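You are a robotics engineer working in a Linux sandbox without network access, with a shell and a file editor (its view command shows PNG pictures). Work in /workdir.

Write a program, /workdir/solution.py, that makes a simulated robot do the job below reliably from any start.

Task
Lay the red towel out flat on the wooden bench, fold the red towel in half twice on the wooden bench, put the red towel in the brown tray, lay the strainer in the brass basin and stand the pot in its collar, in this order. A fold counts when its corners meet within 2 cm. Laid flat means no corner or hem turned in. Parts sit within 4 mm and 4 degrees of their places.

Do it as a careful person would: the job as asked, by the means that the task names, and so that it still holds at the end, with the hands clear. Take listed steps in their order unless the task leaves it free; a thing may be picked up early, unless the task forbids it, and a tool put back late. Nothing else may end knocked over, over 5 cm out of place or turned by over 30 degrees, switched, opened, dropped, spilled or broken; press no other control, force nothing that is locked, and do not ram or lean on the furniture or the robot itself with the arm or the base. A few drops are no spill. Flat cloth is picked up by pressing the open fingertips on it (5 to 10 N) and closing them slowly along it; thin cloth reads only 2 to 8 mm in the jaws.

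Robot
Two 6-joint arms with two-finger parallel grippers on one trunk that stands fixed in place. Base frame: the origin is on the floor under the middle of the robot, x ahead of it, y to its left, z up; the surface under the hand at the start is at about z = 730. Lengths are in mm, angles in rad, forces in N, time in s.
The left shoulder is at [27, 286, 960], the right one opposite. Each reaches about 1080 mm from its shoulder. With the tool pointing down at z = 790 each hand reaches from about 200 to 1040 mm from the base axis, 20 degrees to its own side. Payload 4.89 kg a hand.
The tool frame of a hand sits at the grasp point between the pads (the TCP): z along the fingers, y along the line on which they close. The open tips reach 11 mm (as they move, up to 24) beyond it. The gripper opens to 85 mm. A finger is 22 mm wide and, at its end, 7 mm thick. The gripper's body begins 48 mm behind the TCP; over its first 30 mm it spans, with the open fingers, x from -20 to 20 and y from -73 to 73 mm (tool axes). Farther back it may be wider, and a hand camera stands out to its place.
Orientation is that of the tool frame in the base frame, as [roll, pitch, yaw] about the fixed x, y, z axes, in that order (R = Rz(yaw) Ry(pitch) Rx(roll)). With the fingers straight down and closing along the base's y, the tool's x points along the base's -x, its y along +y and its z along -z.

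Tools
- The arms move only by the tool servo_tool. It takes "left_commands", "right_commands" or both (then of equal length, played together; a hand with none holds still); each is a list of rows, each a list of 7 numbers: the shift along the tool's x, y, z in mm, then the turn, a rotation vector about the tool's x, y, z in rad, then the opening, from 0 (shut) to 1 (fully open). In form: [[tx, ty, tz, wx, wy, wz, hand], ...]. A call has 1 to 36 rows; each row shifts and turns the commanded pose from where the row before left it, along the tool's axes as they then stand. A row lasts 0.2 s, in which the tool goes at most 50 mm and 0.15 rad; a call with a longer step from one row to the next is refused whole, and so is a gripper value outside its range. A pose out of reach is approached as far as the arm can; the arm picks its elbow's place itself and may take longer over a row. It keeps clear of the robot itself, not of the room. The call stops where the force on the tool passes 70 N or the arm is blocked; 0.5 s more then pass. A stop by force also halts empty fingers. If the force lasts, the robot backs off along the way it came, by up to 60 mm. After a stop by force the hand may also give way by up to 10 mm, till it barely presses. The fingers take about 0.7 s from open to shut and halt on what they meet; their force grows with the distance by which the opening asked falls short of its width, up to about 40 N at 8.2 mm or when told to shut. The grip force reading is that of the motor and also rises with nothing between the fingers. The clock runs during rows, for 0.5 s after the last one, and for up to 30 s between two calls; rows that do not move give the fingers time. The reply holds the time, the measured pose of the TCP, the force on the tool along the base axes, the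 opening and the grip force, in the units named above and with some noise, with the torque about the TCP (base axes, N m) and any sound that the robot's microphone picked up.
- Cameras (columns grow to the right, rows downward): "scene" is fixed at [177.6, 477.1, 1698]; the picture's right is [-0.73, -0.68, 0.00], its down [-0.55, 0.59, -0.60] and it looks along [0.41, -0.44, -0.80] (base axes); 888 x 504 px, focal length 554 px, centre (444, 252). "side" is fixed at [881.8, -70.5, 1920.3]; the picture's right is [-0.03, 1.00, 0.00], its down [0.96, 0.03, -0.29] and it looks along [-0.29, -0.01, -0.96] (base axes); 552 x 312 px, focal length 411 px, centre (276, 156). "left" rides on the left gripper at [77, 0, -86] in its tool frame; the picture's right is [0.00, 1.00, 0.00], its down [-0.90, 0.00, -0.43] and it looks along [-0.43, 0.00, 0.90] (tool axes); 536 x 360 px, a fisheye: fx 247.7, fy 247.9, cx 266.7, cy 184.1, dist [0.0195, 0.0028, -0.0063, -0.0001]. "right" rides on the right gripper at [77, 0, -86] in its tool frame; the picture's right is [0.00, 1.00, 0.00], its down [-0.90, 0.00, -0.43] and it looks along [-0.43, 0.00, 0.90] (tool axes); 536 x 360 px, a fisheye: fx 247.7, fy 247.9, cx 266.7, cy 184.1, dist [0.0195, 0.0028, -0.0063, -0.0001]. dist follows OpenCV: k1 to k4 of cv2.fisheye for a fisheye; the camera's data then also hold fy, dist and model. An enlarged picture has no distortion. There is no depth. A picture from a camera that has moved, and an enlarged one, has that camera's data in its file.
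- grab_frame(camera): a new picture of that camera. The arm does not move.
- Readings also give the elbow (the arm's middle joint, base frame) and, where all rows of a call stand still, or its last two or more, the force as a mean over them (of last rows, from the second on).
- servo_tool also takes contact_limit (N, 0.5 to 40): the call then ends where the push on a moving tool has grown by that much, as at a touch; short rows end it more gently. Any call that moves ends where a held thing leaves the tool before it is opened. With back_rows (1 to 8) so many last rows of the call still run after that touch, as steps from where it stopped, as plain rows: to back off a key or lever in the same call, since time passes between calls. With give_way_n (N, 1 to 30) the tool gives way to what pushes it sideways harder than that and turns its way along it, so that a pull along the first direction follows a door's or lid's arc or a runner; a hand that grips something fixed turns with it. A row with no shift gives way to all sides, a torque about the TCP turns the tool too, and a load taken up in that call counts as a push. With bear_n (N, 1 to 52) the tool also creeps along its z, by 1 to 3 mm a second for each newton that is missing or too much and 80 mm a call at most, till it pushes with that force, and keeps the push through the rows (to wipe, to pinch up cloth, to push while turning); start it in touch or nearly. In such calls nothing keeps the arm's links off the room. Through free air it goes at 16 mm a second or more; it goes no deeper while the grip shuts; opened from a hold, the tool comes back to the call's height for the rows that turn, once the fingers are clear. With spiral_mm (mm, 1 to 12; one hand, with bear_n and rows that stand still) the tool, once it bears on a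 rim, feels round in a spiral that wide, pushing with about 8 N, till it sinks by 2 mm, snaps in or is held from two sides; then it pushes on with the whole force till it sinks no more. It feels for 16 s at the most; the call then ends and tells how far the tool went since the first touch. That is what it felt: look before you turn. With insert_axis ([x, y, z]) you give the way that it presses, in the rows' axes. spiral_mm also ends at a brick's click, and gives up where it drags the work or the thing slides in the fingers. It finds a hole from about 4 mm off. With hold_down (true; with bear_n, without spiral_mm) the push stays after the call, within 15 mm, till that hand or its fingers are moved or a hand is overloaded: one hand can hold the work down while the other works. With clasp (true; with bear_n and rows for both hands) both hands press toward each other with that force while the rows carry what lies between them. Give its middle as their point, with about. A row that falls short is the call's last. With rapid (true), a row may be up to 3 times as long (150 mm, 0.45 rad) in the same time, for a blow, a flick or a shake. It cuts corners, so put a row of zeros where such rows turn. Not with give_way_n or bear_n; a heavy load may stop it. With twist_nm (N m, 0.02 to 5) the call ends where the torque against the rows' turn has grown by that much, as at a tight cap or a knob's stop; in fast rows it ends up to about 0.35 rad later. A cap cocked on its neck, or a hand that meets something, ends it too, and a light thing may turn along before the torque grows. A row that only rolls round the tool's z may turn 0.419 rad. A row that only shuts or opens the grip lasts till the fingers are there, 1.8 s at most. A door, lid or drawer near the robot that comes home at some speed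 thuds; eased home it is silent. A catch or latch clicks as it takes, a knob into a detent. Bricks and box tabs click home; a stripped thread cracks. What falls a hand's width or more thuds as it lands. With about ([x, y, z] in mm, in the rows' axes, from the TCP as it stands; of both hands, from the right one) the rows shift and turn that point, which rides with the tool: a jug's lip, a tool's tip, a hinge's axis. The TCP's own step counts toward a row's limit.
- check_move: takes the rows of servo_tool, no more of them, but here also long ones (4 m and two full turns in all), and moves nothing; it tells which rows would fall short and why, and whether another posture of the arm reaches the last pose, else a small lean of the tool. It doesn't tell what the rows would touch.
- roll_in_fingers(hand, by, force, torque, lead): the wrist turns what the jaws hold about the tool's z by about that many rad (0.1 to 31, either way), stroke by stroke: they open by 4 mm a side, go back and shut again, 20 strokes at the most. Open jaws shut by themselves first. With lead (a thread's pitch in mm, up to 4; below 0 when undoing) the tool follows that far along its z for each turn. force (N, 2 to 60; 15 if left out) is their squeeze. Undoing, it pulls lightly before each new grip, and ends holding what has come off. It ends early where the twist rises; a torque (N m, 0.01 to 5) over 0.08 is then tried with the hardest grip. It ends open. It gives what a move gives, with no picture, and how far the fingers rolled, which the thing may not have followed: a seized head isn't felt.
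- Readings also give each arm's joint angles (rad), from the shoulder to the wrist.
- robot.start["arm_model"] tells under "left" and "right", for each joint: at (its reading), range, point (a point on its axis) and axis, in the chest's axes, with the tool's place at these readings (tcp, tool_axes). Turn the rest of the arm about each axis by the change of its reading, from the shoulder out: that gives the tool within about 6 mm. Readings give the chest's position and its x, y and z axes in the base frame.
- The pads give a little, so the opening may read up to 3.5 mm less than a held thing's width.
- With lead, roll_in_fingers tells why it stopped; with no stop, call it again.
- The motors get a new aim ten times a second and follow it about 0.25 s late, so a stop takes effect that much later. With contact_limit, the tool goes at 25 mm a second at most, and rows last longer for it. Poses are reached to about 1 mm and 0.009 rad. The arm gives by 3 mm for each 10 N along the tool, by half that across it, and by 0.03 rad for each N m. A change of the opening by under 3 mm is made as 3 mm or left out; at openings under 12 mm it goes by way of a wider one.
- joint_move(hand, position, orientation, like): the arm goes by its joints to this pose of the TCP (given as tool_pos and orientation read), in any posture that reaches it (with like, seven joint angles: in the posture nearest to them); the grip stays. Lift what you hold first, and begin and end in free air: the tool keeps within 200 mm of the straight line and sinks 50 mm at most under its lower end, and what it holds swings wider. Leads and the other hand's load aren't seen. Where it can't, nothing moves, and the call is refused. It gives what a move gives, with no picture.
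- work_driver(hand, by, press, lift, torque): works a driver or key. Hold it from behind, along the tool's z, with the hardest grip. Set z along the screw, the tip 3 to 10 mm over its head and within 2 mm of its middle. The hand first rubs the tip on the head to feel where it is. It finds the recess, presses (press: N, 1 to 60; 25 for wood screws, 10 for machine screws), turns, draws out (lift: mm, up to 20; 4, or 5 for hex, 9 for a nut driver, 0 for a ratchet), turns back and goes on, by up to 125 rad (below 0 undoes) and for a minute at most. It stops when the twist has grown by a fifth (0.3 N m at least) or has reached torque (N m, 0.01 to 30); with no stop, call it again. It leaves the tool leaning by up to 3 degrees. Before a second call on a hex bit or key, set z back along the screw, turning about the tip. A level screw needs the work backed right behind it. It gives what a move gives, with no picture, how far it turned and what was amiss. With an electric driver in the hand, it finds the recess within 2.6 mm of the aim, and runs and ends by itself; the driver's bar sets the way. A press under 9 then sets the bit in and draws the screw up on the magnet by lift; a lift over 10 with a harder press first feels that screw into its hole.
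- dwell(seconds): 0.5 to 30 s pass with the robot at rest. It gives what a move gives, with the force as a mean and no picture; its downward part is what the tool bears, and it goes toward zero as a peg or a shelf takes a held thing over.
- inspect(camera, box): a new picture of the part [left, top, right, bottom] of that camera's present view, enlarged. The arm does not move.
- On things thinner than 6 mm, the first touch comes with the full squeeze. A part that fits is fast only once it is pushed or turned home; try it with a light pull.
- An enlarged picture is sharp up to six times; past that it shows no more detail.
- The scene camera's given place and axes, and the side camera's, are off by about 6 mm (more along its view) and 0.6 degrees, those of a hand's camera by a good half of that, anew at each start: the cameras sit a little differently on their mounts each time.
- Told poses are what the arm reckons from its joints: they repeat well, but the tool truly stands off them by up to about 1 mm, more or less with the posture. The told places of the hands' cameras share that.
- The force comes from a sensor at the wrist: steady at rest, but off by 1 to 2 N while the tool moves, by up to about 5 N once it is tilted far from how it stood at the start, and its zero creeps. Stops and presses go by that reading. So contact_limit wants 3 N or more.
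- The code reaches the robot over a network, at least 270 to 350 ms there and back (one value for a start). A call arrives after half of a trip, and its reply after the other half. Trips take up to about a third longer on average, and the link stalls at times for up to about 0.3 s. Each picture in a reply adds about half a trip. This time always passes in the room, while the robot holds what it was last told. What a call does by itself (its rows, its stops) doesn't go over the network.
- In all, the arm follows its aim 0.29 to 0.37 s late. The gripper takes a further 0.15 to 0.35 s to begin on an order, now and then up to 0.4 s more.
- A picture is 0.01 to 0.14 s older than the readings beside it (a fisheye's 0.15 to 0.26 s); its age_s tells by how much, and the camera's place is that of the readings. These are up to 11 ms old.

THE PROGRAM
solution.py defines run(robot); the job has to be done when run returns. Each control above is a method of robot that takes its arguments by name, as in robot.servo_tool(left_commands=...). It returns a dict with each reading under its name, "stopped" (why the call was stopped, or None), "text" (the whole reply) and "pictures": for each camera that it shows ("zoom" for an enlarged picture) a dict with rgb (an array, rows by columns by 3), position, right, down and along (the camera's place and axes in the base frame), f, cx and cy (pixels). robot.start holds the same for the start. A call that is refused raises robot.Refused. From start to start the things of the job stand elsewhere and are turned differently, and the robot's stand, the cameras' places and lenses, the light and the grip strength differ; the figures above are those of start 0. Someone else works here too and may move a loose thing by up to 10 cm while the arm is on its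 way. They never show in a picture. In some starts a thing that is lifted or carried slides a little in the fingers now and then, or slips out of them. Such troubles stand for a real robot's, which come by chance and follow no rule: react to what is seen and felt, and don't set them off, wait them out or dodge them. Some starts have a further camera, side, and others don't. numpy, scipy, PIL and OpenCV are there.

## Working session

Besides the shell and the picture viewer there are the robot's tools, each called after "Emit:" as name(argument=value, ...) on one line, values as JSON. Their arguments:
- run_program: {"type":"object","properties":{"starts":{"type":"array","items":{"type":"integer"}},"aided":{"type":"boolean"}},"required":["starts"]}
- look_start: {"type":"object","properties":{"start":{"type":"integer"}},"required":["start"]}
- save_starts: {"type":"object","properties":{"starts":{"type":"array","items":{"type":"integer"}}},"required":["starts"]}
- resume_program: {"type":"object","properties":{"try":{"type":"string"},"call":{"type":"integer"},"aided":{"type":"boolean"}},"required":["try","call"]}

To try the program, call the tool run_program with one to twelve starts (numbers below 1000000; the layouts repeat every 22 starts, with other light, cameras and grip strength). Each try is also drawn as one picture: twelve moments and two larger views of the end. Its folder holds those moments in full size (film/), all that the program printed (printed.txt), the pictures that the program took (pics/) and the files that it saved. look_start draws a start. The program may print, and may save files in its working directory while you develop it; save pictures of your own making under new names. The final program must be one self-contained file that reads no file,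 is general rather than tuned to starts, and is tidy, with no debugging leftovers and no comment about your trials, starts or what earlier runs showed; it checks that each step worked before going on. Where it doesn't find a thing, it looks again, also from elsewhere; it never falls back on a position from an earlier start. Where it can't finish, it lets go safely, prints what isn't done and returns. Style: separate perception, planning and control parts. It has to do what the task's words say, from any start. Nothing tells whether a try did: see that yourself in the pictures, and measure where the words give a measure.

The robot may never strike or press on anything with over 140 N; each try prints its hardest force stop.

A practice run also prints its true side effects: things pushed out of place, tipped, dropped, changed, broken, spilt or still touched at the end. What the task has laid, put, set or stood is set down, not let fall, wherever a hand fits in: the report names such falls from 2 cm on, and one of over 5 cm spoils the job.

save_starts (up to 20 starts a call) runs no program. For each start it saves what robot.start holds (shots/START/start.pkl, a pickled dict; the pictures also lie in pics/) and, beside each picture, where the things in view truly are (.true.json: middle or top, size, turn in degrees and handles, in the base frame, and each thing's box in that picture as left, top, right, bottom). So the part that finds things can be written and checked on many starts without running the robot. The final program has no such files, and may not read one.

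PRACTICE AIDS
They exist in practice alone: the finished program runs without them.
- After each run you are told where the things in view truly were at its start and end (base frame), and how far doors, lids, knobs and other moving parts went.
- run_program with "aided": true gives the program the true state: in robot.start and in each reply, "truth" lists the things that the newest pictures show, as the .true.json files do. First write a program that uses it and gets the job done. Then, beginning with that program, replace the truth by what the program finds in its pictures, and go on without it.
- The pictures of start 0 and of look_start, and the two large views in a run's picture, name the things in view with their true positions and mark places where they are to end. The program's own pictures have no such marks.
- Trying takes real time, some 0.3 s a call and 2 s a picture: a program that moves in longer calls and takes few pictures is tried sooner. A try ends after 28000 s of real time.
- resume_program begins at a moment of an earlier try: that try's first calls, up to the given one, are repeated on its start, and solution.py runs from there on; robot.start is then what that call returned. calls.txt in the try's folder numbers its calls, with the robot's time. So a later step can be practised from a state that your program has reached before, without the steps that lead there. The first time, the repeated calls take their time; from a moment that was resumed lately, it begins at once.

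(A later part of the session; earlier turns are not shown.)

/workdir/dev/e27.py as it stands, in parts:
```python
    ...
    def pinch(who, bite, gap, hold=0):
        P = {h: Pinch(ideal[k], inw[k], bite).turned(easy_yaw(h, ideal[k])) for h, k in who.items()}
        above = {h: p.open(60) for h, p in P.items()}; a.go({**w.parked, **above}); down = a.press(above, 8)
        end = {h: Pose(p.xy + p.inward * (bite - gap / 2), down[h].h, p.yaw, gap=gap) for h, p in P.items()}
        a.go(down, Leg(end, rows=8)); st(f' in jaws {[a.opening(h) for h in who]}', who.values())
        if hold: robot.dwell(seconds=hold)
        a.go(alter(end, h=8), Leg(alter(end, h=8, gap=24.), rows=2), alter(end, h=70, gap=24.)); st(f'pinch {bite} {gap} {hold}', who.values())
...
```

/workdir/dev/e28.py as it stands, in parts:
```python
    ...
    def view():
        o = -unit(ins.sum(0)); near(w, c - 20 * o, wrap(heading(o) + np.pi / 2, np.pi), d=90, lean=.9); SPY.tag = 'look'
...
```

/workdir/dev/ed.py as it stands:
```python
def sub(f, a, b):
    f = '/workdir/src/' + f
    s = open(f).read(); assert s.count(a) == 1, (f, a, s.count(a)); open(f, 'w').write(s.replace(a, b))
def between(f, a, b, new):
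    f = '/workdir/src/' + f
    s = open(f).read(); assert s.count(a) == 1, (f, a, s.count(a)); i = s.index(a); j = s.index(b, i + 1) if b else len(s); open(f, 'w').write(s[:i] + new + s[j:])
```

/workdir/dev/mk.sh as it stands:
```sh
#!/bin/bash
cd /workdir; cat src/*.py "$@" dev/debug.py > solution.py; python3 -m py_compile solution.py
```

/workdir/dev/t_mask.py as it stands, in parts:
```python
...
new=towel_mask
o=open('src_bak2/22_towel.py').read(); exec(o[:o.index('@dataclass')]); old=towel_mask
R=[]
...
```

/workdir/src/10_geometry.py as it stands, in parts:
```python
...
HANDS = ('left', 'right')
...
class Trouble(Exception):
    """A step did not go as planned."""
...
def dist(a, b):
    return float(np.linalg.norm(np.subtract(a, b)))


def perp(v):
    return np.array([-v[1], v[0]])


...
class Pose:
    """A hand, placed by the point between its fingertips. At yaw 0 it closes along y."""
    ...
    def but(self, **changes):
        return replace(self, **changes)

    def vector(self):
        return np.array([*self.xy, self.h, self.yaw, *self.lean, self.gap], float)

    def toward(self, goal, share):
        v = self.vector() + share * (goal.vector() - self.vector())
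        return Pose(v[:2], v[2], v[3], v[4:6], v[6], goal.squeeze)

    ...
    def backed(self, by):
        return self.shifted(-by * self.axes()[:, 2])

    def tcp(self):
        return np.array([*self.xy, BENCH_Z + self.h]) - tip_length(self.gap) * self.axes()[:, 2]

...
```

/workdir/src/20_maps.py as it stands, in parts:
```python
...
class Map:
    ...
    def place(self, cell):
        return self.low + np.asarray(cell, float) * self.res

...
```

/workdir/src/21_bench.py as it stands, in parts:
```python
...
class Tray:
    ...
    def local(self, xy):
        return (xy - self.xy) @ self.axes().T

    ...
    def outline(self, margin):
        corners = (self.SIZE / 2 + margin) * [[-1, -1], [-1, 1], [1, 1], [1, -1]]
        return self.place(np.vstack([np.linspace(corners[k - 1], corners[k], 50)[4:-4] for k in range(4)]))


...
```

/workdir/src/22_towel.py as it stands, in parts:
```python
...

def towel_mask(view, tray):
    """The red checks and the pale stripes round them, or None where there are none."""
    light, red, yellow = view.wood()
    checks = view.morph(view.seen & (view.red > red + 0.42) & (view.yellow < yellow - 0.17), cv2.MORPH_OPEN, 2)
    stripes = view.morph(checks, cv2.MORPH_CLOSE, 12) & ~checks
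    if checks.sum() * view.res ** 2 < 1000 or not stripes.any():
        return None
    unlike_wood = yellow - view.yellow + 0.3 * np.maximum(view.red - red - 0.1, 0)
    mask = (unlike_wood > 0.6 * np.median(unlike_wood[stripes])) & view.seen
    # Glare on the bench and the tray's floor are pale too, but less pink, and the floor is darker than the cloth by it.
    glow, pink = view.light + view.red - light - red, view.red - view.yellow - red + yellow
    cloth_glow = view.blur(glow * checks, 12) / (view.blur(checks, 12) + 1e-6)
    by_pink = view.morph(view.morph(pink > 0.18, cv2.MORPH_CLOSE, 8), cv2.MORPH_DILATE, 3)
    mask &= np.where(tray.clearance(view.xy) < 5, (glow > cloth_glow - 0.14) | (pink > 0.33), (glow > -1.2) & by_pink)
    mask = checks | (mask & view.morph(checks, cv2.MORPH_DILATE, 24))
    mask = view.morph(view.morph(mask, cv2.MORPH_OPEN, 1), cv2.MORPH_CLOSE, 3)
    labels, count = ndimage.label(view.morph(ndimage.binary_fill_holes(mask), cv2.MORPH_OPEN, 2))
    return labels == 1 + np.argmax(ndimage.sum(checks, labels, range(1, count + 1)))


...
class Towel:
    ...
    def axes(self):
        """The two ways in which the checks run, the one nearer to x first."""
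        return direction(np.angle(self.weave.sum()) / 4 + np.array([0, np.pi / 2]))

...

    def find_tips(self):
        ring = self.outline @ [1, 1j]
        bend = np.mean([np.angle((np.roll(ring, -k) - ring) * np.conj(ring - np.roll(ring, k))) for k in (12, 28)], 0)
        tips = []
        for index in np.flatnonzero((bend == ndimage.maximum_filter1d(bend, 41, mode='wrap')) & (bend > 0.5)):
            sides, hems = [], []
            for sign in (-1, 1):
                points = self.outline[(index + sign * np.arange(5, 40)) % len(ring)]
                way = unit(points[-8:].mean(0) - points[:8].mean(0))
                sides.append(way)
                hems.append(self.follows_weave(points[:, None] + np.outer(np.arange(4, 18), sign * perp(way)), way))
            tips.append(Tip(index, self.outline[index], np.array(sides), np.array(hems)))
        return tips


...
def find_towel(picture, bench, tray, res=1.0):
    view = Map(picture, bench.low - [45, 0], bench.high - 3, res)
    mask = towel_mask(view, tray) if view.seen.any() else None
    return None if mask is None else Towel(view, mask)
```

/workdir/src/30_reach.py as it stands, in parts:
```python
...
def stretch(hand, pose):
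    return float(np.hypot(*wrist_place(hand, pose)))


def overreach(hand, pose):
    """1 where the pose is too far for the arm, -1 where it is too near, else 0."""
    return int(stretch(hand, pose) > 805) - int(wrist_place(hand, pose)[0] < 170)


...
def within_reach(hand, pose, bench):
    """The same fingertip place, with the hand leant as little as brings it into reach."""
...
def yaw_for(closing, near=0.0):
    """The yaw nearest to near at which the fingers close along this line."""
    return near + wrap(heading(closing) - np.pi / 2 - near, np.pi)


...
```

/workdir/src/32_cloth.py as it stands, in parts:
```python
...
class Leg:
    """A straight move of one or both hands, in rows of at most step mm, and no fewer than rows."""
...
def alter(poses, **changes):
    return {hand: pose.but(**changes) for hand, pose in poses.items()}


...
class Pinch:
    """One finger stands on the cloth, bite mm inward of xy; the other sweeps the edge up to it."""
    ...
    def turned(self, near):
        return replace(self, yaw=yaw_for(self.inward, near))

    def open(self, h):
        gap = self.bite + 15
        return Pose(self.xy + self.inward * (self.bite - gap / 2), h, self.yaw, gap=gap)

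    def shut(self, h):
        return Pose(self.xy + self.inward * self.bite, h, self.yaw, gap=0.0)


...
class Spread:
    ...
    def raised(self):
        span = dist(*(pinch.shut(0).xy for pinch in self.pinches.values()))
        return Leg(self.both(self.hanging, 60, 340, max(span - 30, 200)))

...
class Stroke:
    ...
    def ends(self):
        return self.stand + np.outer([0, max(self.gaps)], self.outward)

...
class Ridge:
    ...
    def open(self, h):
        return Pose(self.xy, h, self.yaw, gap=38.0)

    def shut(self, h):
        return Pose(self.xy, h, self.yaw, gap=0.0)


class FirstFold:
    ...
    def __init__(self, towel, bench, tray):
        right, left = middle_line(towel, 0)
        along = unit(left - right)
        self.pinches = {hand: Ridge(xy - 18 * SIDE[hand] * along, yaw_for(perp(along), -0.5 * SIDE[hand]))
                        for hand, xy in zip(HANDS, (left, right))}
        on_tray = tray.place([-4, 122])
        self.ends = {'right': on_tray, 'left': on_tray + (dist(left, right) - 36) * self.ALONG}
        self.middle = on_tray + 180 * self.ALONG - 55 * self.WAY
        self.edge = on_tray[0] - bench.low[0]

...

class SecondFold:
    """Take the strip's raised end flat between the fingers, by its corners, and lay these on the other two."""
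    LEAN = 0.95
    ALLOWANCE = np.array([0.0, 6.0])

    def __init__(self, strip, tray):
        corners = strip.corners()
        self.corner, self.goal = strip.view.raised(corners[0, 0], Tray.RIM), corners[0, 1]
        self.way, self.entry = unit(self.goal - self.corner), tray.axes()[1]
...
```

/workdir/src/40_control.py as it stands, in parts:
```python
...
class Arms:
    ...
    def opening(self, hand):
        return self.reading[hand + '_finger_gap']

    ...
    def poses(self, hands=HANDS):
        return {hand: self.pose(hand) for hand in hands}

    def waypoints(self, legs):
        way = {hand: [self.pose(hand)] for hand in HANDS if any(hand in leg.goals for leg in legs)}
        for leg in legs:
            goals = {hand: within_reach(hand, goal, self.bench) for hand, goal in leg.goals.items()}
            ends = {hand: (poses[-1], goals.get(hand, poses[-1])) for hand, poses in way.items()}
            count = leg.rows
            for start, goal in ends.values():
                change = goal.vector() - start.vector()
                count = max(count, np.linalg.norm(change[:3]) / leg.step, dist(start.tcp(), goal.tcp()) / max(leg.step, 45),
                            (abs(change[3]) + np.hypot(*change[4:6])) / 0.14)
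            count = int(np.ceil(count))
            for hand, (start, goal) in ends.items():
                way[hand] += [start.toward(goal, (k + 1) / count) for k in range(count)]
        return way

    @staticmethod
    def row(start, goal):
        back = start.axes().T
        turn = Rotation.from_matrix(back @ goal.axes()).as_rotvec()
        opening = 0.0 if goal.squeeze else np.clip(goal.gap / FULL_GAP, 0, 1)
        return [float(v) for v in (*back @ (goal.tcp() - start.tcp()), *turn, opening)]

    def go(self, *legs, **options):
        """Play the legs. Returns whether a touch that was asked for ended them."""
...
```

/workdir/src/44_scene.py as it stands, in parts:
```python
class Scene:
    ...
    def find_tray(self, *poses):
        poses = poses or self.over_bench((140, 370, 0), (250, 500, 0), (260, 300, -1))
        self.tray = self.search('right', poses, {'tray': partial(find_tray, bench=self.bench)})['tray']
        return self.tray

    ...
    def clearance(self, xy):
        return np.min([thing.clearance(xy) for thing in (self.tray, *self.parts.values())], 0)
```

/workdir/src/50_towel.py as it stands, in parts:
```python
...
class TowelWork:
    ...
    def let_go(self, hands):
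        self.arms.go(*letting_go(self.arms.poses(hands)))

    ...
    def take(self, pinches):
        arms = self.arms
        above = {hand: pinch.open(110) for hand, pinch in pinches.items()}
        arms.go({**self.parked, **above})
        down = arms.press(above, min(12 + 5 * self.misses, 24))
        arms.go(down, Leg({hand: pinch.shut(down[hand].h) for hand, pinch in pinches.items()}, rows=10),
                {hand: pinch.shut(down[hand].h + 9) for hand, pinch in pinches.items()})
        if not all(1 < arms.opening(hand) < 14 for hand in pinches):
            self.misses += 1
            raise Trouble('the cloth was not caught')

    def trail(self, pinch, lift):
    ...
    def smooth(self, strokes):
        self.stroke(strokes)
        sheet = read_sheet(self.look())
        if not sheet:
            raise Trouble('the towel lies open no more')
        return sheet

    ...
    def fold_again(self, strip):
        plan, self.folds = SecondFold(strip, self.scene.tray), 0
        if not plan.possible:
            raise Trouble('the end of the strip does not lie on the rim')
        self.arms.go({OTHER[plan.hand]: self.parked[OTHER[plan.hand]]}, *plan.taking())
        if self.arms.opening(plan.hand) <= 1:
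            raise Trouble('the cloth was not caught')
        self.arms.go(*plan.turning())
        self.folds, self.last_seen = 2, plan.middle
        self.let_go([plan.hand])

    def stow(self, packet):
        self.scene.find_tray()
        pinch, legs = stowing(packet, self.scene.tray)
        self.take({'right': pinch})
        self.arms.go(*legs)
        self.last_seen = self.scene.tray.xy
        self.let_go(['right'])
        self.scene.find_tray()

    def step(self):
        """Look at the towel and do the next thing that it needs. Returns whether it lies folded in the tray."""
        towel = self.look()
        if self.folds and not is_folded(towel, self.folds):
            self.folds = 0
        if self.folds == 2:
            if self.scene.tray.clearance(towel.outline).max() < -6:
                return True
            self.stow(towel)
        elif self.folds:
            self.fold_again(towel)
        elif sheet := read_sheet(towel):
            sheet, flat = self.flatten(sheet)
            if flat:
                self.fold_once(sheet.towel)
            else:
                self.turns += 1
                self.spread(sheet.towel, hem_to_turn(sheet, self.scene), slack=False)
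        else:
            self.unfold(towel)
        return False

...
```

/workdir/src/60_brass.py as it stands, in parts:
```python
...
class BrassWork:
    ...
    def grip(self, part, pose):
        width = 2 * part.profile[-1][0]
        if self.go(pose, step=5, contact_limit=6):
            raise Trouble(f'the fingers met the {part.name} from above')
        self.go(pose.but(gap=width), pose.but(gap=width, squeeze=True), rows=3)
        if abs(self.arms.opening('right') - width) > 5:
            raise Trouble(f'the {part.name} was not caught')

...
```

```bash
cd /workdir && cat > /tmp/edit1.py <<'EOF'
exec(open('/workdir/dev/ed.py').read())
sub('22_towel.py', "def towel_mask(view, tray):", "def towel_mask(view, bench, tray):")
sub('22_towel.py', "    mask &= np.where(tray.clearance(view.xy) < 5, (glow", "    off_wood = (tray.clearance(view.xy) < 5) | (view.xy[..., 0] < bench.low[0] + 8)\n    mask &= np.where(off_wood, (glow")
sub('22_towel.py', "towel_mask(view, tray) if", "towel_mask(view, bench, tray) if")
sub('22_towel.py', "    def find_tips(self):", '''    def ends(self, xy, way):
        """Where the line through xy along way enters the outline, and where it leaves it."""
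        near = self.outline[abs((self.outline - xy) @ perp(way)) < 25]
        beyond = (near - self.middle) @ way > 0
        if min(beyond.sum(), (~beyond).sum()) < 30:
            raise Trouble('the towel does not lie where it was laid')
        return [xy + way * np.median((side - xy) @ way) for side in (near[~beyond], near[beyond])]

    def find_tips(self):''')
sub('32_cloth.py', "tray.place([-4, 122])", "tray.place([4, 122])")
between('32_cloth.py', "class SecondFold:", None, '''class RimGrip:
    """A hand that leans out of the tray toward its left rim, at x along it, to take flat what overhangs there."""
    LEAN = 0.95

    def __init__(self, tray, x):
        self.tray, self.x = tray, x
        self.held = self.jaws(131, 28, 0.0)

    def jaws(self, y, h, gap=36.0, lean=LEAN):
        """The hand, placed by the tip of its lower pad."""
        xy = self.tray.place([self.x, y + gap / 2 * np.cos(lean)])
        return Pose(xy, h + gap / 2 * np.sin(lean), self.tray.yaw, lean * self.tray.axes()[1], gap)

    def ready(self, hand):
        return Leg({hand: self.jaws(75, Tray.FLOOR + 6.5)}, step=8)

    def taking(self, hand):
        return [Leg({hand: self.jaws(121, Tray.FLOOR + 6.5)}, step=10), Leg({hand: self.jaws(128, 21)}, step=5),
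                Leg({hand: self.held}, rows=6), Leg({hand: self.held}, rows=2)]


class SecondFold:
    """Take the strip's raised end flat between the fingers, by its corners, and lay these on the other two."""
    ALLOWANCE = 10.0

    def __init__(self, strip, tray):
        self.grip, (across, self.way) = RimGrip(tray, -79), strip.axes()
        self.held = self.grip.held
        right, left = strip.ends(self.held.xy + 20 * across, self.way)
        right = strip.view.raised(right, Tray.RIM)
        self.possible = 88 < tray.local(right)[1] < 122 and 5 < (strip.middle - self.held.xy) @ across < 55
        travel = (left + right - 2 * self.held.xy) @ self.way + self.ALLOWANCE
        self.end = Pose(self.held.xy + travel * self.way, 22, yaw_for(self.way), -RimGrip.LEAN * self.way, 0.0)
        self.middle = strip.middle + 100 * self.way
        self.hand = min(HANDS, key=lambda hand: max(stretch(hand, pose) for pose in (self.held, self.end)))

    def taking(self):
        return [Leg({self.hand: self.grip.jaws(70, 100)}), Leg({self.hand: self.grip.jaws(75, 24)}, step=30),
                self.grip.ready(self.hand), *self.grip.taking(self.hand)]

    def turning(self):
        """An arc that ends to one side of the goal; the last bit then draws the upper half out smooth."""
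        aside, legs = self.end.but(xy=self.end.xy - 30 * perp(self.way) - 3 * self.way), []
        for share in np.linspace(0.05, 1, 20):
            pose = self.held.toward(aside, 0.3 - 0.3 * np.cos(np.pi * share) + 0.4 * share)
            lean = RimGrip.LEAN * np.clip(1.6 - 3.2 * share, -1, 1) * self.way
            legs.append(Leg({self.hand: pose.but(h=pose.h + 135 * np.sin(np.pi * share), lean=lean)}))
        return [*legs, Leg({self.hand: self.end}, step=8)]


class Stowing:
    """A pinch on the spine holds the upper plies alone. So the left fingertips keep the plies together while the
    spine is brought onto the rim; there all of it is taken flat and drawn into the tray."""
    LEAN = 0.7

    def __init__(self, packet, tray):
        across, way = packet.axes()
        spine, tail = packet.ends(packet.middle - 5 * across, way)
        self.pinch, self.grip = Pinch(spine, way, 34.0).turned(0.0), RimGrip(tray, -5)
        self.raised = self.pinch.shut(14).but(lean=self.LEAN * way)
        self.pressing = Pose(tail - 42 * way, 4.0, self.pinch.yaw, -self.LEAN * way, 0.0)

    def behind(self, y):
        """The left hand on the tail, when the pinched place is at this y of the tray."""
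        return {'left': self.grip.jaws(y + dist(self.raised.xy, self.pressing.xy) - 4, self.pressing.h, 0.0, -self.LEAN)}

    def onto_rim(self):
        jaws = self.grip.jaws
        return [Leg({'right': self.raised, 'left': self.pressing.backed(120)}),
                Leg({'left': self.pressing.but(h=30)}, step=30), Leg({'left': self.pressing}, step=6),
                *(Leg({'right': jaws(y, h, 0.0), **self.behind(y)}, step) for y, h, step in ((215, 42, 15), (120, 42, 15), (110, 32, 8))),
                Leg({'right': jaws(110, 32)}, rows=5), Leg({'right': jaws(85, 24)}, step=5), self.grip.ready('right'),
                Leg(self.behind(150), step=6), *self.grip.taking('right'),
                Leg(alter(self.behind(150), h=60))]

    def into_tray(self):
        return [Leg({'right': self.grip.jaws(y, h, 0.0, lean)}, step)
                for y, h, lean, step in ((80, 36, RimGrip.LEAN, 15), (-10, 36, 0.6, 15), (-70, 36, 0.4, 15), (-88, 15, 0.4, 10))]


''')
between('50_towel.py', "    def stow(self, packet):", "    def step(self):", '''    def stow(self, packet):
        plan = Stowing(packet, self.scene.find_tray())
        self.take({'right': plan.pinch})
        self.arms.go(*plan.onto_rim())
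        self.check_grip('right')
        self.arms.go({'left': self.parked['left']}, *plan.into_tray())
        self.last_seen = self.scene.tray.xy
        self.let_go(['right'])
        self.scene.find_tray()

''')
sub('50_towel.py', '''        if self.arms.opening(plan.hand) <= 1:
            raise Trouble('the cloth was not caught')
''', '''        self.check_grip(plan.hand)
''')
sub('50_towel.py', '''        if not all(1 < arms.opening(hand) < 14 for hand in pinches):
            self.misses += 1
            raise Trouble('the cloth was not caught')
''', '''        self.check_grip(*pinches)

    def check_grip(self, *hands):
        if not all(1 < self.arms.opening(hand) < 14 for hand in hands):
            self.misses += 1
            raise Trouble('the cloth was not caught')
''')
EOF
python3 /tmp/edit1.py; cat /tmp/old.py; cat /tmp/o1.txt; cat dev/folded.txt; cat dev/lim.py dev/debug.py dev/st.py dev/x.sh
```

```text
exec(open('/workdir/dev/src.py').read())
for l in open('/workdir/dev/folded.txt'):
    n,f=l.split()
    if n=='1':
        q,b,tr=load(f); t=find_towel(q,b,tr); p=SecondFold(t,tr); print(f[-24:-14],(p.end.xy-p.held.xy).round(),p.possible,p.hand,t.size().round())
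rt176/p021 [ 29. 368.] True right [158. 426.]
rt177/p019 [ 20. 346.] True right [151. 411.]
rt177/p032 [ 19. 334.] True right [152. 415.]
rt180/p041 [ 21. 367.] True left [153. 423.]
rt181/p030 [ 26. 386.] False right [158. 423.]
rt186/p026 [ 17. 376.] True right [154. 421.]
rt187/p019 [ 20. 369.] True right [151. 419.]
rt188/p024 [ 20. 365.] True right [152. 418.]
rt190/p030 [ 22. 356.] True right [154. 417.]
rt190/p044 [ 21. 350.] True right [152. 421.]
rt191/p029 [ 29. 369.] True right [158. 420.]
rt191/p045 [ 36. 351.] True right [173. 419.]
rt195/p034 [ 26. 347.] True right [160. 421.]
rt197/p036 [ 26. 372.] True right [158. 422.]
1 /workdir/runs/097_start176/p021_find_tray.pkl
2 /workdir/runs/097_start176/p022_fold_again.pkl
2 /workdir/runs/097_start176/p025_find_tray.pkl
1 /workdir/runs/097_start177/p019_find_tray.pkl
2 /workdir/runs/097_start177/p020_fold_again.pkl
2 /workdir/runs/097_start177/p023_find_tray.pkl
1 /workdir/runs/097_start177/p032_find_tray.pkl
2 /workdir/runs/097_start177/p033_fold_again.pkl
2 /workdir/runs/097_start177/p036_find_tray.pkl
1 /workdir/runs/097_start180/p041_find_tray.pkl
2 /workdir/runs/097_start180/p042_fold_again.pkl
2 /workdir/runs/097_start180/p045_find_tray.pkl
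1 /workdir/runs/097_start181/p030_find_tray.pkl
1 /workdir/runs/097_start186/p026_find_tray.pkl
2 /workdir/runs/097_start186/p027_fold_again.pkl
2 /workdir/runs/097_start186/p029_recover.pkl
2 /workdir/runs/097_start186/p032_find_tray.pkl
1 /workdir/runs/097_start187/p019_find_tray.pkl
2 /workdir/runs/097_start187/p020_fold_again.pkl
2 /workdir/runs/097_start187/p023_find_tray.pkl
2 /workdir/runs/097_start187/p027_recover.pkl
2 /workdir/runs/097_start187/p030_find_tray.pkl
1 /workdir/runs/097_start188/p024_find_tray.pkl
2 /workdir/runs/097_start188/p025_fold_again.pkl
2 /workdir/runs/097_start188/p028_find_tray.pkl
1 /workdir/runs/097_start190/p030_find_tray.pkl
2 /workdir/runs/097_start190/p031_fold_again.pkl
1 /workdir/runs/097_start190/p044_find_tray.pkl
2 /workdir/runs/097_start190/p045_fold_again.pkl
2 /workdir/runs/097_start190/p047_recover.pkl
2 /workdir/runs/097_start190/p050_find_tray.pkl
1 /workdir/runs/097_start191/p029_find_tray.pkl
1 /workdir/runs/097_start191/p045_find_tray.pkl
1 /workdir/runs/097_start195/p034_find_tray.pkl
2 /workdir/runs/097_start195/p035_fold_again.pkl
2 /workdir/runs/097_start195/p037_recover.pkl
2 /workdir/runs/097_start195/p040_find_tray.pkl
1 /workdir/runs/097_start197/p036_find_tray.pkl
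2 /workdir/runs/097_start197/p037_fold_again.pkl
2 /workdir/runs/097_start197/p040_find_tray.pkl
2 /workdir/runs/097_start197/p042_recover.pkl
2 /workdir/runs/097_start197/p044_recover.pkl
2 /workdir/runs/097_start197/p046_recover.pkl
2 /workdir/runs/097_start197/p048_recover.pklSTEPS = 17

# ---- development hooks ----
import pickle, time
class Spy:
    def __init__(s, robot):
        s.r = robot; s.start = robot.start; s.Refused = robot.Refused; s.n = 0; s.truth = {}; s.state = robot.start; s.tag = ''; s.log = open('log.txt', 'w'); s.t0 = time.time(); s.note(robot.start)
        for cam in ('left', 'right', 'scene'):
            if cam not in s.start.setdefault('pictures', {}):
                o = robot.grab_frame(camera=cam); s.start['pictures'].update(o['pictures'])
                for t in o.get('truth') or []: s.truth[t['name']] = t
        if 'left_tool_pos' not in s.start:
            o = robot.dwell(seconds=.5); s.start.update({k: v for k, v in o.items() if k != 'pictures'})
    def note(s, o):
        for t in o.get('truth') or []: s.truth[t['name']] = t
        if 'left_tool_pos' in o: s.state = o
        for k, p in (o.get('pictures') or {}).items():
            if o is s.start: break
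            s.n += 1
            pickle.dump(dict(p, truth=dict(s.truth), state={k: v for k, v in s.state.items() if k not in ('pictures', 'truth')}), open(f'p{s.n:03d}_{s.tag}.pkl', 'wb'))
            t = s.truth.get('red towel', {})
            s.say(f'pic {s.n} {s.tag}', np.array(t.get('own_corners', []), int).tolist(), t.get('lies_open'), t.get('top_z'))
        return o
    def say(s, *a): print(*a, file=s.log, flush=True)
    def __getattr__(s, name):
        def call(**k):
            o = s.note(getattr(s.r, name)(**k))
            if name == 'servo_tool':
                ex = ' | '.join(l[:260] for l in o['text'].split('\n') if not l.startswith(('left_', 'right_', 'time', 'chest', 'left joints', 'right joints', 'truth')))
                s.say(f"  [{time.time()-s.t0:.0f}] t={o['time']}", *[f"{h[0]} {np.round(np.array(o[h+'_tool_pos'])-[0,0,730],1).tolist()} F{o[h+'_wrist_force']} g{o[h+'_finger_gap']}" for h in HANDS if h+'_commands' in k], ex)
            if name == 'servo_tool' and 'reach' in o['text']: s.say('   joints', o['left_joint angles'], o['right_joint angles'])
            if name == 'check_move': s.say('check', o['text'][:400].replace('\n', ' | '))
            return o
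        return call
_run = run
def run(robot):
    global SPY
    SPY = Spy(robot)
    try: _run(SPY)
    except Exception as e:
        import traceback; SPY.say(traceback.format_exc()); print('EXC', repr(e)[:150])
def corners(): return np.array(SPY.truth['red towel']['own_corners'])
def pic(cam, box=None, tag=''):
    SPY.tag = tag
    o = SPY.grab_frame(camera=cam) if box is None else SPY.inspect(camera=cam, box=[int(v) for v in box])
    return next(iter(o['pictures'].values()))
def _tagged(cls, names):
    for n in names:
        def mk(f, n):
            def g(self, *a, **k):
                SPY.tag = n; SPY.say('==', n)
                try: return f(self, *a, **k)
                except Trouble as e: SPY.tag = n+'X'; SPY.say('!!', n, e); raise
            return g
        if hasattr(cls, n): setattr(cls, n, mk(getattr(cls, n), n))
_tagged(TowelWork, ['trail', 'spread', 'stroke', 'curls', 'fold_once', 'fold_again', 'stow'])

_tagged(BrassWork, ['try_to_stack', 'calibrate', 'grip', 'set_into', 'check_seat', 'stand_up'])
_tagged(Scene, ['find_bench', 'find_tray', 'find_parts'])
_NAMES = {'basin': 'brass basin', 'strainer': 'brass strainer', 'pot': 'brass water pot'}
def _fit(f):
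    def g(part, pictures, **k):
        r = f(part, pictures, **k); q = r.part; t = SPY.truth.get(_NAMES[q.name]); c = q.on_axis(q.height/2)
        SPY.say('fit', q.name, len(pictures), c.round(1), 'lean', np.degrees(q.lean).round(1), 'dfoot', (q.foot-part.foot).round(1), 'share %.2f' % r.share, t and ((c-t['centre']).round(1).tolist(), t['tilt']))
        return r
    return g
fit_part, fit_collar = _fit(fit_part), _fit(fit_collar)

_ei = Eyes.__init__
def _eyes_init(self, *a): _ei(self, *a); SPY.truth['mount'] = self.mount
Eyes.__init__ = _eyes_init
_tagged(TowelWork, ['calibrate', 'recover'])
def _bench(f):
    def g(self):
        f(self); b = self.bench
        SPY.truth.setdefault('wooden bench', {'top': [*(b.low + b.high) / 2, 730]})
    return g
Scene.find_bench = _bench(Scene.find_bench)

def _logged(name, show):
    f = globals()[name]
    def g(*a, **k):
        r = f(*a, **k); SPY.say('--', name, show(r, *a)); return r
    globals()[name] = g
_logged('corner_heights', lambda r, *a: r.round().ravel())
_logged('is_folded', lambda r, t, n: (n, r, t.size().round(), round(t.share, 3), round(Checks(t, 1).disorder(), 3)))
_logged('read_sheet', lambda r, t: (round(t.share, 2), r and [(int(f.depth), int(np.degrees(heading(f.outward))), 'T' * any(f is g for g in r.flaps_on_top())) for f in r.flaps]))
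import sys,re,numpy as np
from itertools import combinations
S=lambda v:str(np.asarray(v).tolist()).replace(' ','')
for d in sys.argv[1:]:
    print(d[5:],end=' '); idx=None; last=None; t=0
    for l in open(d+'/log.txt'):
        m=re.search(r' t=([\d.]+)',l)
        if m: t=float(m[1])
        if l.startswith('!!'): print(' {'+l.strip()[3:90]+'} ',end='')
        if l.startswith('pic') and '[[' in l: last=np.array(eval(l[l.index('[['):l.index(']]')+2]))-[0,0,730]; tail=l[l.index(']]')+2:].split()
        if l.startswith('== '):
            n=l[3:].strip(); print({'trail':'t','spread':'S','stroke':'k','curls':'c','recover':'R','stow':' STOW','try_to_stack':' B','stand_up':'U','shear':'D'}.get(n,''),end='')
            if n=='fold_once':
                K=last; c=K[:,:2]-K[:,:2].mean(0); idx=[np.argmax(c@s) for s in ([-1,-1],[1,-1],[1,1],[-1,1])]; print(f'\n  t={t:.0f} flat z',S(K[idx,2]),*tail,end='')
        if l.startswith('-- is_folded'):
            r=re.sub(r'np\.\w+\(|array\(|[()]|np\.| |_','',l[13:].strip()).replace('.,',',').replace('.]',']'); K=last[idx]
            if r[0]=='1': print(' f1 R',S(K[0]-K[1]),'L',S(K[3]-K[2]),r[2:],end=' ')
            else: print('\n   f2',*[k+S(K[:,i]-(K[2,i] if i<2 else 0)) for i,k in enumerate('xyz')],'P%.0f D%.0f'%tuple(max(np.linalg.norm((a-b)[:n]) for a,b in combinations(K,2)) for n in (2,3)),r[2:],end=' ')
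    print(f' end t={t:.0f}')
#!/bin/bash
cd /workdir; echo "$3" > dev/_o.py; dev/rs.sh $1 dev/_o.py dev/pr.py dev/$2.py; date +%T
```

```bash
cd /workdir && python3 /tmp/old.py > /tmp/o2.txt; paste /tmp/o1.txt /tmp/o2.txt; python3 dev/st.py runs/097_*; cat dev/src.py; cat dev/pr.py dev/rs.sh
```

```text
rt176/p021 [ 29. 368.] True right [158. 426.]	rt176/p021 [ 35. 386.] True right [158. 430.]
rt177/p019 [ 20. 346.] True right [151. 411.]	rt177/p019 [ 23. 361.] True right [151. 411.]
rt177/p032 [ 19. 334.] True right [152. 415.]	rt177/p032 [ 24. 358.] True right [152. 415.]
rt180/p041 [ 21. 367.] True left [153. 423.]	rt180/p041 [ 24. 387.] True left [153. 423.]
rt181/p030 [ 26. 386.] False right [158. 423.]	rt181/p030 [ 21. 391.] True right [153. 424.]
rt186/p026 [ 17. 376.] True right [154. 421.]	rt186/p026 [ 22. 394.] True right [154. 421.]
rt187/p019 [ 20. 369.] True right [151. 419.]	rt187/p019 [ 22. 384.] True right [151. 419.]
rt188/p024 [ 20. 365.] True right [152. 418.]	rt188/p024 [ 24. 377.] True right [152. 418.]
rt190/p030 [ 22. 356.] True right [154. 417.]	rt190/p030 [ 28. 374.] True right [154. 417.]
rt190/p044 [ 21. 350.] True right [152. 421.]	rt190/p044 [ 21. 369.] True right [152. 421.]
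rt191/p029 [ 29. 369.] True right [158. 420.]	rt191/p029 [ 25. 394.] True right [151. 418.]
rt191/p045 [ 36. 351.] True right [173. 419.]	rt191/p045 [ 29. 383.] True right [154. 418.]
rt195/p034 [ 26. 347.] True right [160. 421.]	rt195/p034 [ 26. 367.] True right [153. 420.]
rt197/p036 [ 26. 372.] True right [158. 422.]	rt197/p036 [ 25. 389.] True right [152. 421.]
097_start176 ttSSkckc
  t=226 flat z [7,4,1,1] 0.98 741.0 f1 R [2,7,19] L [-4,14,-1] True,[158,426],0.532,0.014 
   f2 x[12,4,0,-2] y[17,12,0,15] z[4,15,10,12] P21 D22 True,[150,212],0.259,0.016  STOW
   f2 x[12,-10,0,-3] y[3,-21,0,2] z[10,10,11,13] P33 D33 True,[164,220],0.284,0.022  B B {set_into stopped in row 4 (right hand): the held thing left the tool; the commanded pos}  {try_to_stack stopped in row 4 (right hand): the held thing left the tool; the commanded}  BU {try_to_stack the pot had fallen over}  B end t=561
097_start177 ttSSSkc
  t=255 flat z [1,1,1,9] 0.99 742.0 f1 R [4,10,1] L [5,7,3] True,[152,410],0.503,0.008 
   f2 x[-3,-5,0,3] y[-10,-9,0,2] z[16,20,10,10] P14 D17 True,[157,209],0.262,0.019  STOW
   f2 x[7,-17,0,3] y[-12,-40,0,4] z[24,30,17,17] P48 D50 False,[182,227],0.299,0.059 ttSSkc
  t=511 flat z [6,1,1,11] 0.98 742.0 f1 R [0,8,2] L [-35,74,7] True,[151,415],0.503,0.011 
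   f2 x[-35,-29,0,-36] y[63,65,0,74] z[6,8,1,9] P82 D83 True,[148,210],0.255,0.057  STOW
   f2 x[-8,-4,0,-4] y[-29,-28,0,0] z[16,16,15,19] P30 D30 False,[155,227],0.29,0.073 tt end t=661
097_start180 tttttSSkkSkkckcSkcSkckc
  t=547 flat z [13,6,6,13] 0.99 743.0 f1 R [1,-1,20] L [10,-10,18] True,[153,423],0.527,0.006 
   f2 x[11,10,0,5] y[-2,-10,0,-6] z[9,22,1,11] P14 D25 True,[155,214],0.27,0.013  STOW
   f2 x[15,12,0,7] y[-2,-30,0,-7] z[16,23,6,22] P32 D37 False,[158,230],0.287,0.083 t {trail a pose was out of reach} RttS end t=769
097_start181 ttttSSSSkkSkkS {spread stopped in row 8 (right hand): the held thing left the tool; the commanded pose } Rkkc
  t=472 flat z [9,9,1,10] 0.99 743.0 f1 R [-12,-8,6] L [2,-4,7] True,[156,424],0.534,0.003  {fold_again the end of the strip does not lie on the rim} RtSkSkkSkc
  t=729 flat z [1,16,1,16] 0.97 746.0 end t=760
097_start183 tSSSSSSSSSStSSkkckcSkkcSkcS end t=773
097_start186 tSkSkSkSkkkSkc
  t=432 flat z [3,1,1,9] 1.0 739.0 f1 R [4,-2,2] L [3,-2,5] True,[154,421],0.526,0.002 
   f2 x[5,-1,0,3] y[-3,-5,0,-2] z[14,15,5,9] P6 D11 True,[153,209],0.261,0.0  STOW {stow stopped in row 12 (right hand): the held thing left the tool; the commanded pose i} R
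   f2 x[5,-7,0,3] y[-3,-33,0,-2] z[15,10,6,10] P34 D34 True,[164,216],0.272,0.062  STOW
   f2 x[10,-13,0,4] y[-4,-36,0,-3] z[19,11,12,17] P39 D40 False,[173,230],0.306,0.035 ttttttS end t=749
097_start187 tSSkSkc
  t=239 flat z [1,1,1,15] 0.99 748.0 f1 R [-1,-4,3] L [11,-8,14] True,[151,419],0.517,0.004 
   f2 x[13,8,0,7] y[4,-8,0,-4] z[18,16,1,5] P14 D22 True,[151,209],0.26,0.06  STOW
   f2 x[12,7,0,3] y[10,-17,0,-1] z[19,11,6,8] P27 D29 True,[161,221],0.271,0.033  STOW {stow stopped in row 12 (right hand): the arm was blocked (forearm on something outside)} R
   f2 x[19,21,0,-3] y[9,48,0,12] z[1,1,1,4] P52 D52 True,[161,225],0.272,0.053  STOW
   f2 x[79,63,0,-46] y[430,396,0,213] z[1,1,6,31] P437 D437 False,[223,425],0.491,0.21 tSSSSSS {spread the cloth was not caught} RS end t=661
097_start188 tt {trail the cloth was not caught} RtSSSkSkc
  t=312 flat z [1,1,1,3] 0.99 742.0 f1 R [1,5,0] L [1,5,2] True,[151,418],0.512,0.005 
   f2 x[-5,-2,0,2] y[4,7,0,2] z[16,16,8,8] P7 D11 True,[154,212],0.268,0.014  STOW
   f2 x[-4,-3,0,2] y[2,0,0,2] z[16,17,11,11] P6 D8 True,[156,216],0.277,0.003  B B end t=546
097_start190 ttSkkckcSkkcSkc
  t=301 flat z [1,6,2,9] 0.99 744.0 f1 R [2,3,3] L [-1,-3,1] True,[154,417],0.515,0.004 
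   f2 x[11,9,0,-1] y[-13,-5,0,-3] z[23,33,10,11] P17 D25 False,[150,210],0.254,0.125 ttSSkkSkkc
  t=618 flat z [12,5,1,8] 0.99 742.0 f1 R [0,-2,16] L [3,0,3] True,[152,421],0.518,0.007 
   f2 x[7,6,0,1] y[-2,-14,0,-2] z[11,16,6,7] P15 D18 True,[150,211],0.256,0.038  STOW {stow a pose was out of reach} R
   f2 x[8,4,0,1] y[-2,-26,0,-1] z[13,14,7,8] P26 D27 True,[149,215],0.26,0.052  STOW
   f2 x[10,1,0,2] y[-1,-30,0,2] z[18,15,14,15] P32 D32 False,[156,225],0.281,0.085 t end t=763
097_start191 tSSkSkkSkkSkcSkc
  t=415 flat z [18,8,11,1] 1.0 748.0 f1 R [0,6,27] L [8,-1,6] True,[158,420],0.522,0.007  {fold_again the cloth was not caught} Rt {trail the cloth was not caught} RtSSSkSkckc
  t=737 flat z [1,1,6,1] 0.98 740.0 f1 R [8,5,0] L [4,-5,8] True,[173,419],0.53,0.006  {fold_again the end of the strip does not lie on the rim} R end t=773
097_start195 tSS {spread stopped in row 9 (left hand): the held thing left the tool; the commanded pose i} RkkSkSkSkckcSkc
  t=438 flat z [10,3,1,13] 0.98 743.0 f1 R [1,6,22] L [5,-2,9] True,[160,421],0.527,0.015 
   f2 x[12,7,0,5] y[-5,-13,0,-2] z[11,19,6,16] P15 D20 True,[168,220],0.271,0.04  STOW {stow stopped in row 12 (right hand): the held thing left the tool; the commanded pose i} R
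   f2 x[11,3,0,4] y[-3,-28,0,-1] z[13,12,6,16] P28 D29 True,[158,216],0.268,0.032  STOW
   f2 x[15,-10,0,5] y[-6,-37,0,-4] z[13,13,14,22] P40 D40 True,[160,227],0.283,0.049  B B end t=690
097_start197 ttSS {spread stopped in row 13 (left hand): the held thing left the tool; the commanded pose } RSSkckcSkkcSkcSkc
  t=446 flat z [1,1,10,6] 0.99 740.0 f1 R [2,5,1] L [1,1,11] True,[157,422],0.527,0.006 
   f2 x[14,2,0,1] y[-21,-10,0,0] z[22,26,1,12] P25 D33 True,[153,214],0.269,0.021  STOW
   f2 x[23,-12,0,0] y[-10,-40,0,0] z[30,25,21,23] P46 D46 True,[173,225],0.28,0.04  STOW {stow the cloth was not caught} R
   f2 x[25,-11,0,1] y[-11,-40,0,-1] z[31,24,17,25] P46 D47 True,[172,226],0.291,0.037  STOW {stow the cloth was not caught} R
   f2 x[25,-9,0,0] y[-10,-40,0,0] z[30,27,8,21] P45 D45 True,[172,227],0.292,0.037  STOW {stow stopped in row 7 (right hand): the force on the tool passed its limit at 70 N (the} R
   f2 x[25,-7,0,0] y[-11,-43,0,-1] z[29,28,6,18] P45 D49 True,[172,226],0.292,0.044  STOW {stow stopped in row 12 (right hand): the force on the tool passed its limit at 70 N (th} R
   f2 x[24,-7,0,0] y[-10,-43,0,-1] z[29,28,6,13] P45 D49 True,[172,224],0.29,0.037  STOW {stow stopped in row 9 (right hand): the force on the tool passed its limit at 70 N (the} R end t=636
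import glob,pickle,sys
for _f in sorted(glob.glob('/workdir/src/*.py')): exec(open(_f).read())
def load(f):
    """picture with mount and finger mask, bench, tray (truth)"""
    p=pickle.load(open(f,'rb')); T=p['truth']; s=p['state']
    hand=min(HANDS,key=lambda h:dist(s[h+'_tool_pos'],p['position']))
    class R: start=s
    pose=Arms(R).pose(hand)
    q=dict(remounted(p,T['mount'][hand]),clear=clear_of_fingers(p,pose),hand=hand,pose=pose)
    bx,by,_=T['wooden bench']['top']; bench=Bench([bx,by]-BENCH_SIZE/2,[bx,by]+BENCH_SIZE/2)
    t=T.get('brown tray'); tray=t and Tray(np.array(t['centre'][:2]),np.radians(t['yaw']+90))
    return q,bench,tray
def spread_(): K = corners(); return [(K[:, i] - (K[2, i] if i < 2 else 730)).astype(int).tolist() for i in range(3)] + [round(max(dist(a[:n], b[:n]) for a, b in combinations(K, 2))) for n in (2, 3)]
def say(tag, hand='left'): print(tag, corners()[2, :2], *spread_(), SPY.truth['red towel']['top_z'], SPY.state[hand + '_finger_gap'])
def zoom(tag, hand='left', box=(117, 70, 417, 290)): pic(hand, box, tag); say(tag, hand)
def scn(tag, c, r=200, z=760, hand='left'): sc([*c, z], r, tag); say(tag, hand)
IDX = [0, 1, 2, 3]
def order():
    global IDX
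    K = corners(); r = sorted(np.argsort(K[:, 1])[:2], key=lambda k: -K[k, 2]); l = sorted(np.argsort(K[:, 1])[2:], key=lambda k: K[k, 2]); IDX = r + l
def spread_(): K = corners()[IDX]; return [(K[:, i] - (K[2, i] if i < 2 else 730)).astype(int).tolist() for i in range(3)] + [round(max(dist(a[:n], b[:n]) for a, b in combinations(K, 2))) for n in (2, 3)]
#!/bin/bash
# rs.sh RUN exp.py : build with that run's left mount
cd /workdir
python3 - "$1" > dev/_m.py <<'PY'
import sys,glob,pickle
print('MOUNT =', pickle.load(open(sorted(glob.glob(f'/workdir/runs/{sys.argv[1]}/p*.pkl'))[-1],'rb'))['truth']['mount']['left'][:3].round(2).tolist())
PY
shift; dev/mk.sh dev/_m.py dev/setup.py "$@"
```

```bash
cd /workdir && cat > /tmp/edit2.py <<'EOF'
exec(open('/workdir/dev/ed.py').read())
sub('32_cloth.py', "    ALLOWANCE = 10.0\n", "")
sub('32_cloth.py', " @ self.way + self.ALLOWANCE", " @ self.way")
between('40_control.py', "    def waypoints(self, legs):", "    @staticmethod", '''    def extend(self, way, leg, share):
        """Add the poses for this share of what is left of the leg."""
        goals = {hand: within_reach(hand, way[hand][-1].toward(goal, share), self.bench) for hand, goal in leg.goals.items()}
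        ends = {hand: (poses[-1], goals.get(hand, poses[-1])) for hand, poses in way.items()}
        count = leg.rows
        for start, goal in ends.values():
            change = goal.vector() - start.vector()
            count = max(count, np.linalg.norm(change[:3]) / leg.step, dist(start.tcp(), goal.tcp()) / max(leg.step, 45),
                        (abs(change[3]) + np.hypot(*change[4:6])) / 0.14)
        count = int(np.ceil(count))
        for hand, (start, goal) in ends.items():
            way[hand] += [start.toward(goal, (k + 1) / count) for k in range(count)]

    def waypoints(self, legs):
        way = {hand: [self.pose(hand)] for hand in HANDS if any(hand in leg.goals for leg in legs)}
        for leg in legs:
            if any(overreach(hand, way[hand][-1].toward(goal, 0.5)) and dist(way[hand][-1].xy, goal.xy) > 40
                   for hand, goal in leg.goals.items()):
                self.extend(way, leg, 0.5)
            self.extend(way, leg, 1.0)
        return way

''')
EOF
python3 /tmp/edit2.py; python3 dev/summ2.py | head -22; cat dev/summ2.py dev/setup.py dev/e60.py; cat dev/mk.sh
```

```text
0 [581, 152, 1004] [378, -630, 1019] B [728, -120] T [654, 333] tray [451, -402] bas [680, -301] str [707, -528] pot [827, -356] [0, 0, 0]
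1 [546, 123, 984] [517, -431, 1087] B [728, -270] T [614, 176] tray [455, -458] bas [698, -500] str [824, -709] pot [838, -556] [0, 0, 0]
2 [607, 106, 1036] [321, -707, 1010] B [678, -270] T [581, 140] tray [416, -580] bas [656, -464] str [655, -636] pot [812, -636] [0, 0, 0]
3 [555, 77, 1066] [341, -701, 1014] B [678, -270] T [548, 148] tray [410, -521] bas [643, -453] str [672, -623] pot [804, -517] [0, 0, 0]
4 [506, 313, 1089] [686, -211, 1012] B [828, -20] T [759, 406] tray [549, -268] bas [783, -236] str [791, -408] pot [932, -419] [0, 0, 0]
5 [585, 176, 1055] [649, -371, 1038] B [628, -170] T [515, 289] tray [355, -435] bas [586, -349] str [646, -577] pot [743, -405] [0, 0, 0]
6 [551, 100, 1006] [368, -703, 1028] B [678, -270] T [550, 152] tray [420, -506] bas [657, -364] str [648, -606] pot [810, -588] [0, 0, 0]
7 [472, -35, 1002] [479, -543, 1020] B [628, -370] T [537, 93] tray [343, -623] bas [590, -547] str [601, -719] pot [723, -694] [0, 0, 0]
8 [589, 121, 1065] [570, -498, 1009] B [678, -270] T [627, 179] tray [401, -517] bas [622, -408] str [714, -660] pot [821, -514] [0, 0, 9]
9 [643, 70, 990] [339, -694, 1033] B [728, -270] T [589, 153] tray [451, -518] bas [705, -394] str [690, -613] pot [826, -633] [0, 0, 0]
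10 [523, 199, 1073] [511, -353, 1072] B [678, -170] T [560, 224] tray [404, -455] bas [641, -263] str [698, -571] pot [798, -407] [5, 0, 0]
11 [557, 48, 1050] [340, -741, 1001] B [678, -320] T [530, 144] tray [418, -618] bas [637, -505] str [643, -744] pot [758, -595] [0, 0, 0]
12 [559, 36, 1020] [331, -728, 985] B [728, -320] T [595, 97] tray [456, -517] bas [679, -539] str [680, -711] pot [834, -720] [0, 0, 0]
13 [560, -18, 1005] [416, -858, 989] B [678, -320] T [591, 122] tray [399, -509] bas [655, -453] str [634, -756] pot [774, -618] [0, 4, 0]
14 [473, -39, 1008] [318, -734, 986] B [628, -320] T [494, 95] tray [362, -573] bas [592, -478] str [586, -686] pot [744, -608] [0, 0, 0]
15 [557, 55, 1023] [642, -479, 1052] B [678, -270] T [558, 185] tray [399, -504] bas [629, -437] str [658, -650] pot [813, -542] [0, 0, 13]
16 [649, 132, 1001] [635, -390, 1091] B [678, -170] T [547, 225] tray [419, -445] bas [645, -373] str [640, -529] pot [827, -474] [0, 0, 13]
17 [557, 60, 1027] [555, -477, 1075] B [728, -270] T [575, 161] tray [453, -531] bas [701, -401] str [707, -705] pot [872, -617] [0, 4, 11]
18 [560, 0, 1078] [536, -592, 1004] B [628, -270] T [496, 198] tray [374, -524] bas [606, -479] str [604, -651] pot [742, -665] [0, 0, 0]
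19 [560, 30, 1076] [162, -778, 1003] B [678, -370] T [622, 61] tray [391, -663] bas [657, -512] str [628, -723] pot [787, -681] [0, 0, 0]
20 [645, 37, 1013] [611, -520, 1066] B [628, -320] T [521, 123] tray [371, -543] bas [591, -486] str [617, -677] pot [779, -635] [0, 0, 13]
21 [550, 105, 1055] [351, -681, 984] B [728, -220] T [590, 205] tray [448, -450] bas [704, -419] str [717, -655] pot [860, -576] [0, 0, 0]
import pickle,json,glob,numpy as np
for n in list(range(25))+[44]:
    s=pickle.load(open(f'shots/{n}/start.pkl','rb'))
    T={}
    for f in glob.glob(f'shots/{n}/pics/*.true.json'):
        for t in json.load(open(f))['things']: T[t['name']]=t
    g=lambda k: [int(v) for v in T[k].get('centre',T[k].get('top'))[:2]] if k in T else None
    print(n,[int(v) for v in s['left_tool_pos']],[int(v) for v in s['right_tool_pos']],'B',g('wooden bench'),'T',g('red towel'),'tray',g('brown tray'),'bas',g('brass basin'),'str',g('brass strainer'),'pot',g('brass water pot'),[T[k].get('tilt') for k in ('brass basin','brass strainer','brass water pot') if k in T])
print(s.keys()); print(s['arm_model'])
def setup(robot, mount=None):
    T = SPY.truth
    if 'wooden bench' not in T: pic('left', None, 'cal')
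    bx, by, _ = T['wooden bench']['top']; bench = Bench([bx, by]-BENCH_SIZE/2, [bx, by]+BENCH_SIZE/2)
    a = Arms(robot, bench); eyes = Eyes(robot, a); scene = Scene(a, eyes); scene.bench = bench
    t = T.get('brown tray', {'centre': [bx-270, by-250], 'yaw': -90}); scene.tray = Tray(np.array(t['centre'][:2]), np.radians(t['yaw']+90))
    scene.parts['basin'] = BASIN.put(np.array(T.get('brass basin', {'centre': [bx-40, by-180, 755]})['centre']), (0, 0))
    if mount is not None: eyes.mount['left'][:3] = mount
    SPY.tag = 'look'
    return TowelWork(a, eyes, scene)
def sc(p, r=170, tag='sc'):
    P = SPY.start['pictures']['scene']; px = project(P, np.array(p, float)); k = r * P['f'] / dist(p, P['position'])
    pic('scene', [max(0, px[0]-k), max(0, px[1]-k), min(887, px[0]+k), min(503, px[1]+k)], tag)
def near(w, xy, yaw, hand='left', d=130, lean=.55):
    a = w.arms; P = Pose(np.zeros(2), 0, yaw, lean*direction(yaw))
    ray = P.axes() @ unit([-.12, 0, 1]); P = P.shifted(np.array([*xy, 735]) - (d+75)*ray - P.camera())
    a.go({hand: P.but(h=P.h+60)}, {hand: P}); SPY.tag = 'z'; return w.eyes.close_up(hand, circle(xy, 45, 5))
def run(robot):
    global IDX; IDX = ORDER
    w = setup(robot, MOUNT); a = w.arms; w.last_seen = w.scene.tray.place([-50, 300]); w.fold_again(w.look()); a.go(w.parked); scn('f2', w.last_seen, 130, 750)
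    w.stow(w.look()); a.go(w.parked); scn('f3', w.last_seen, 150, 750); w.look()
#!/bin/bash
cd /workdir; cat src/*.py "$@" dev/debug.py > solution.py; python3 -m py_compile solution.py
```

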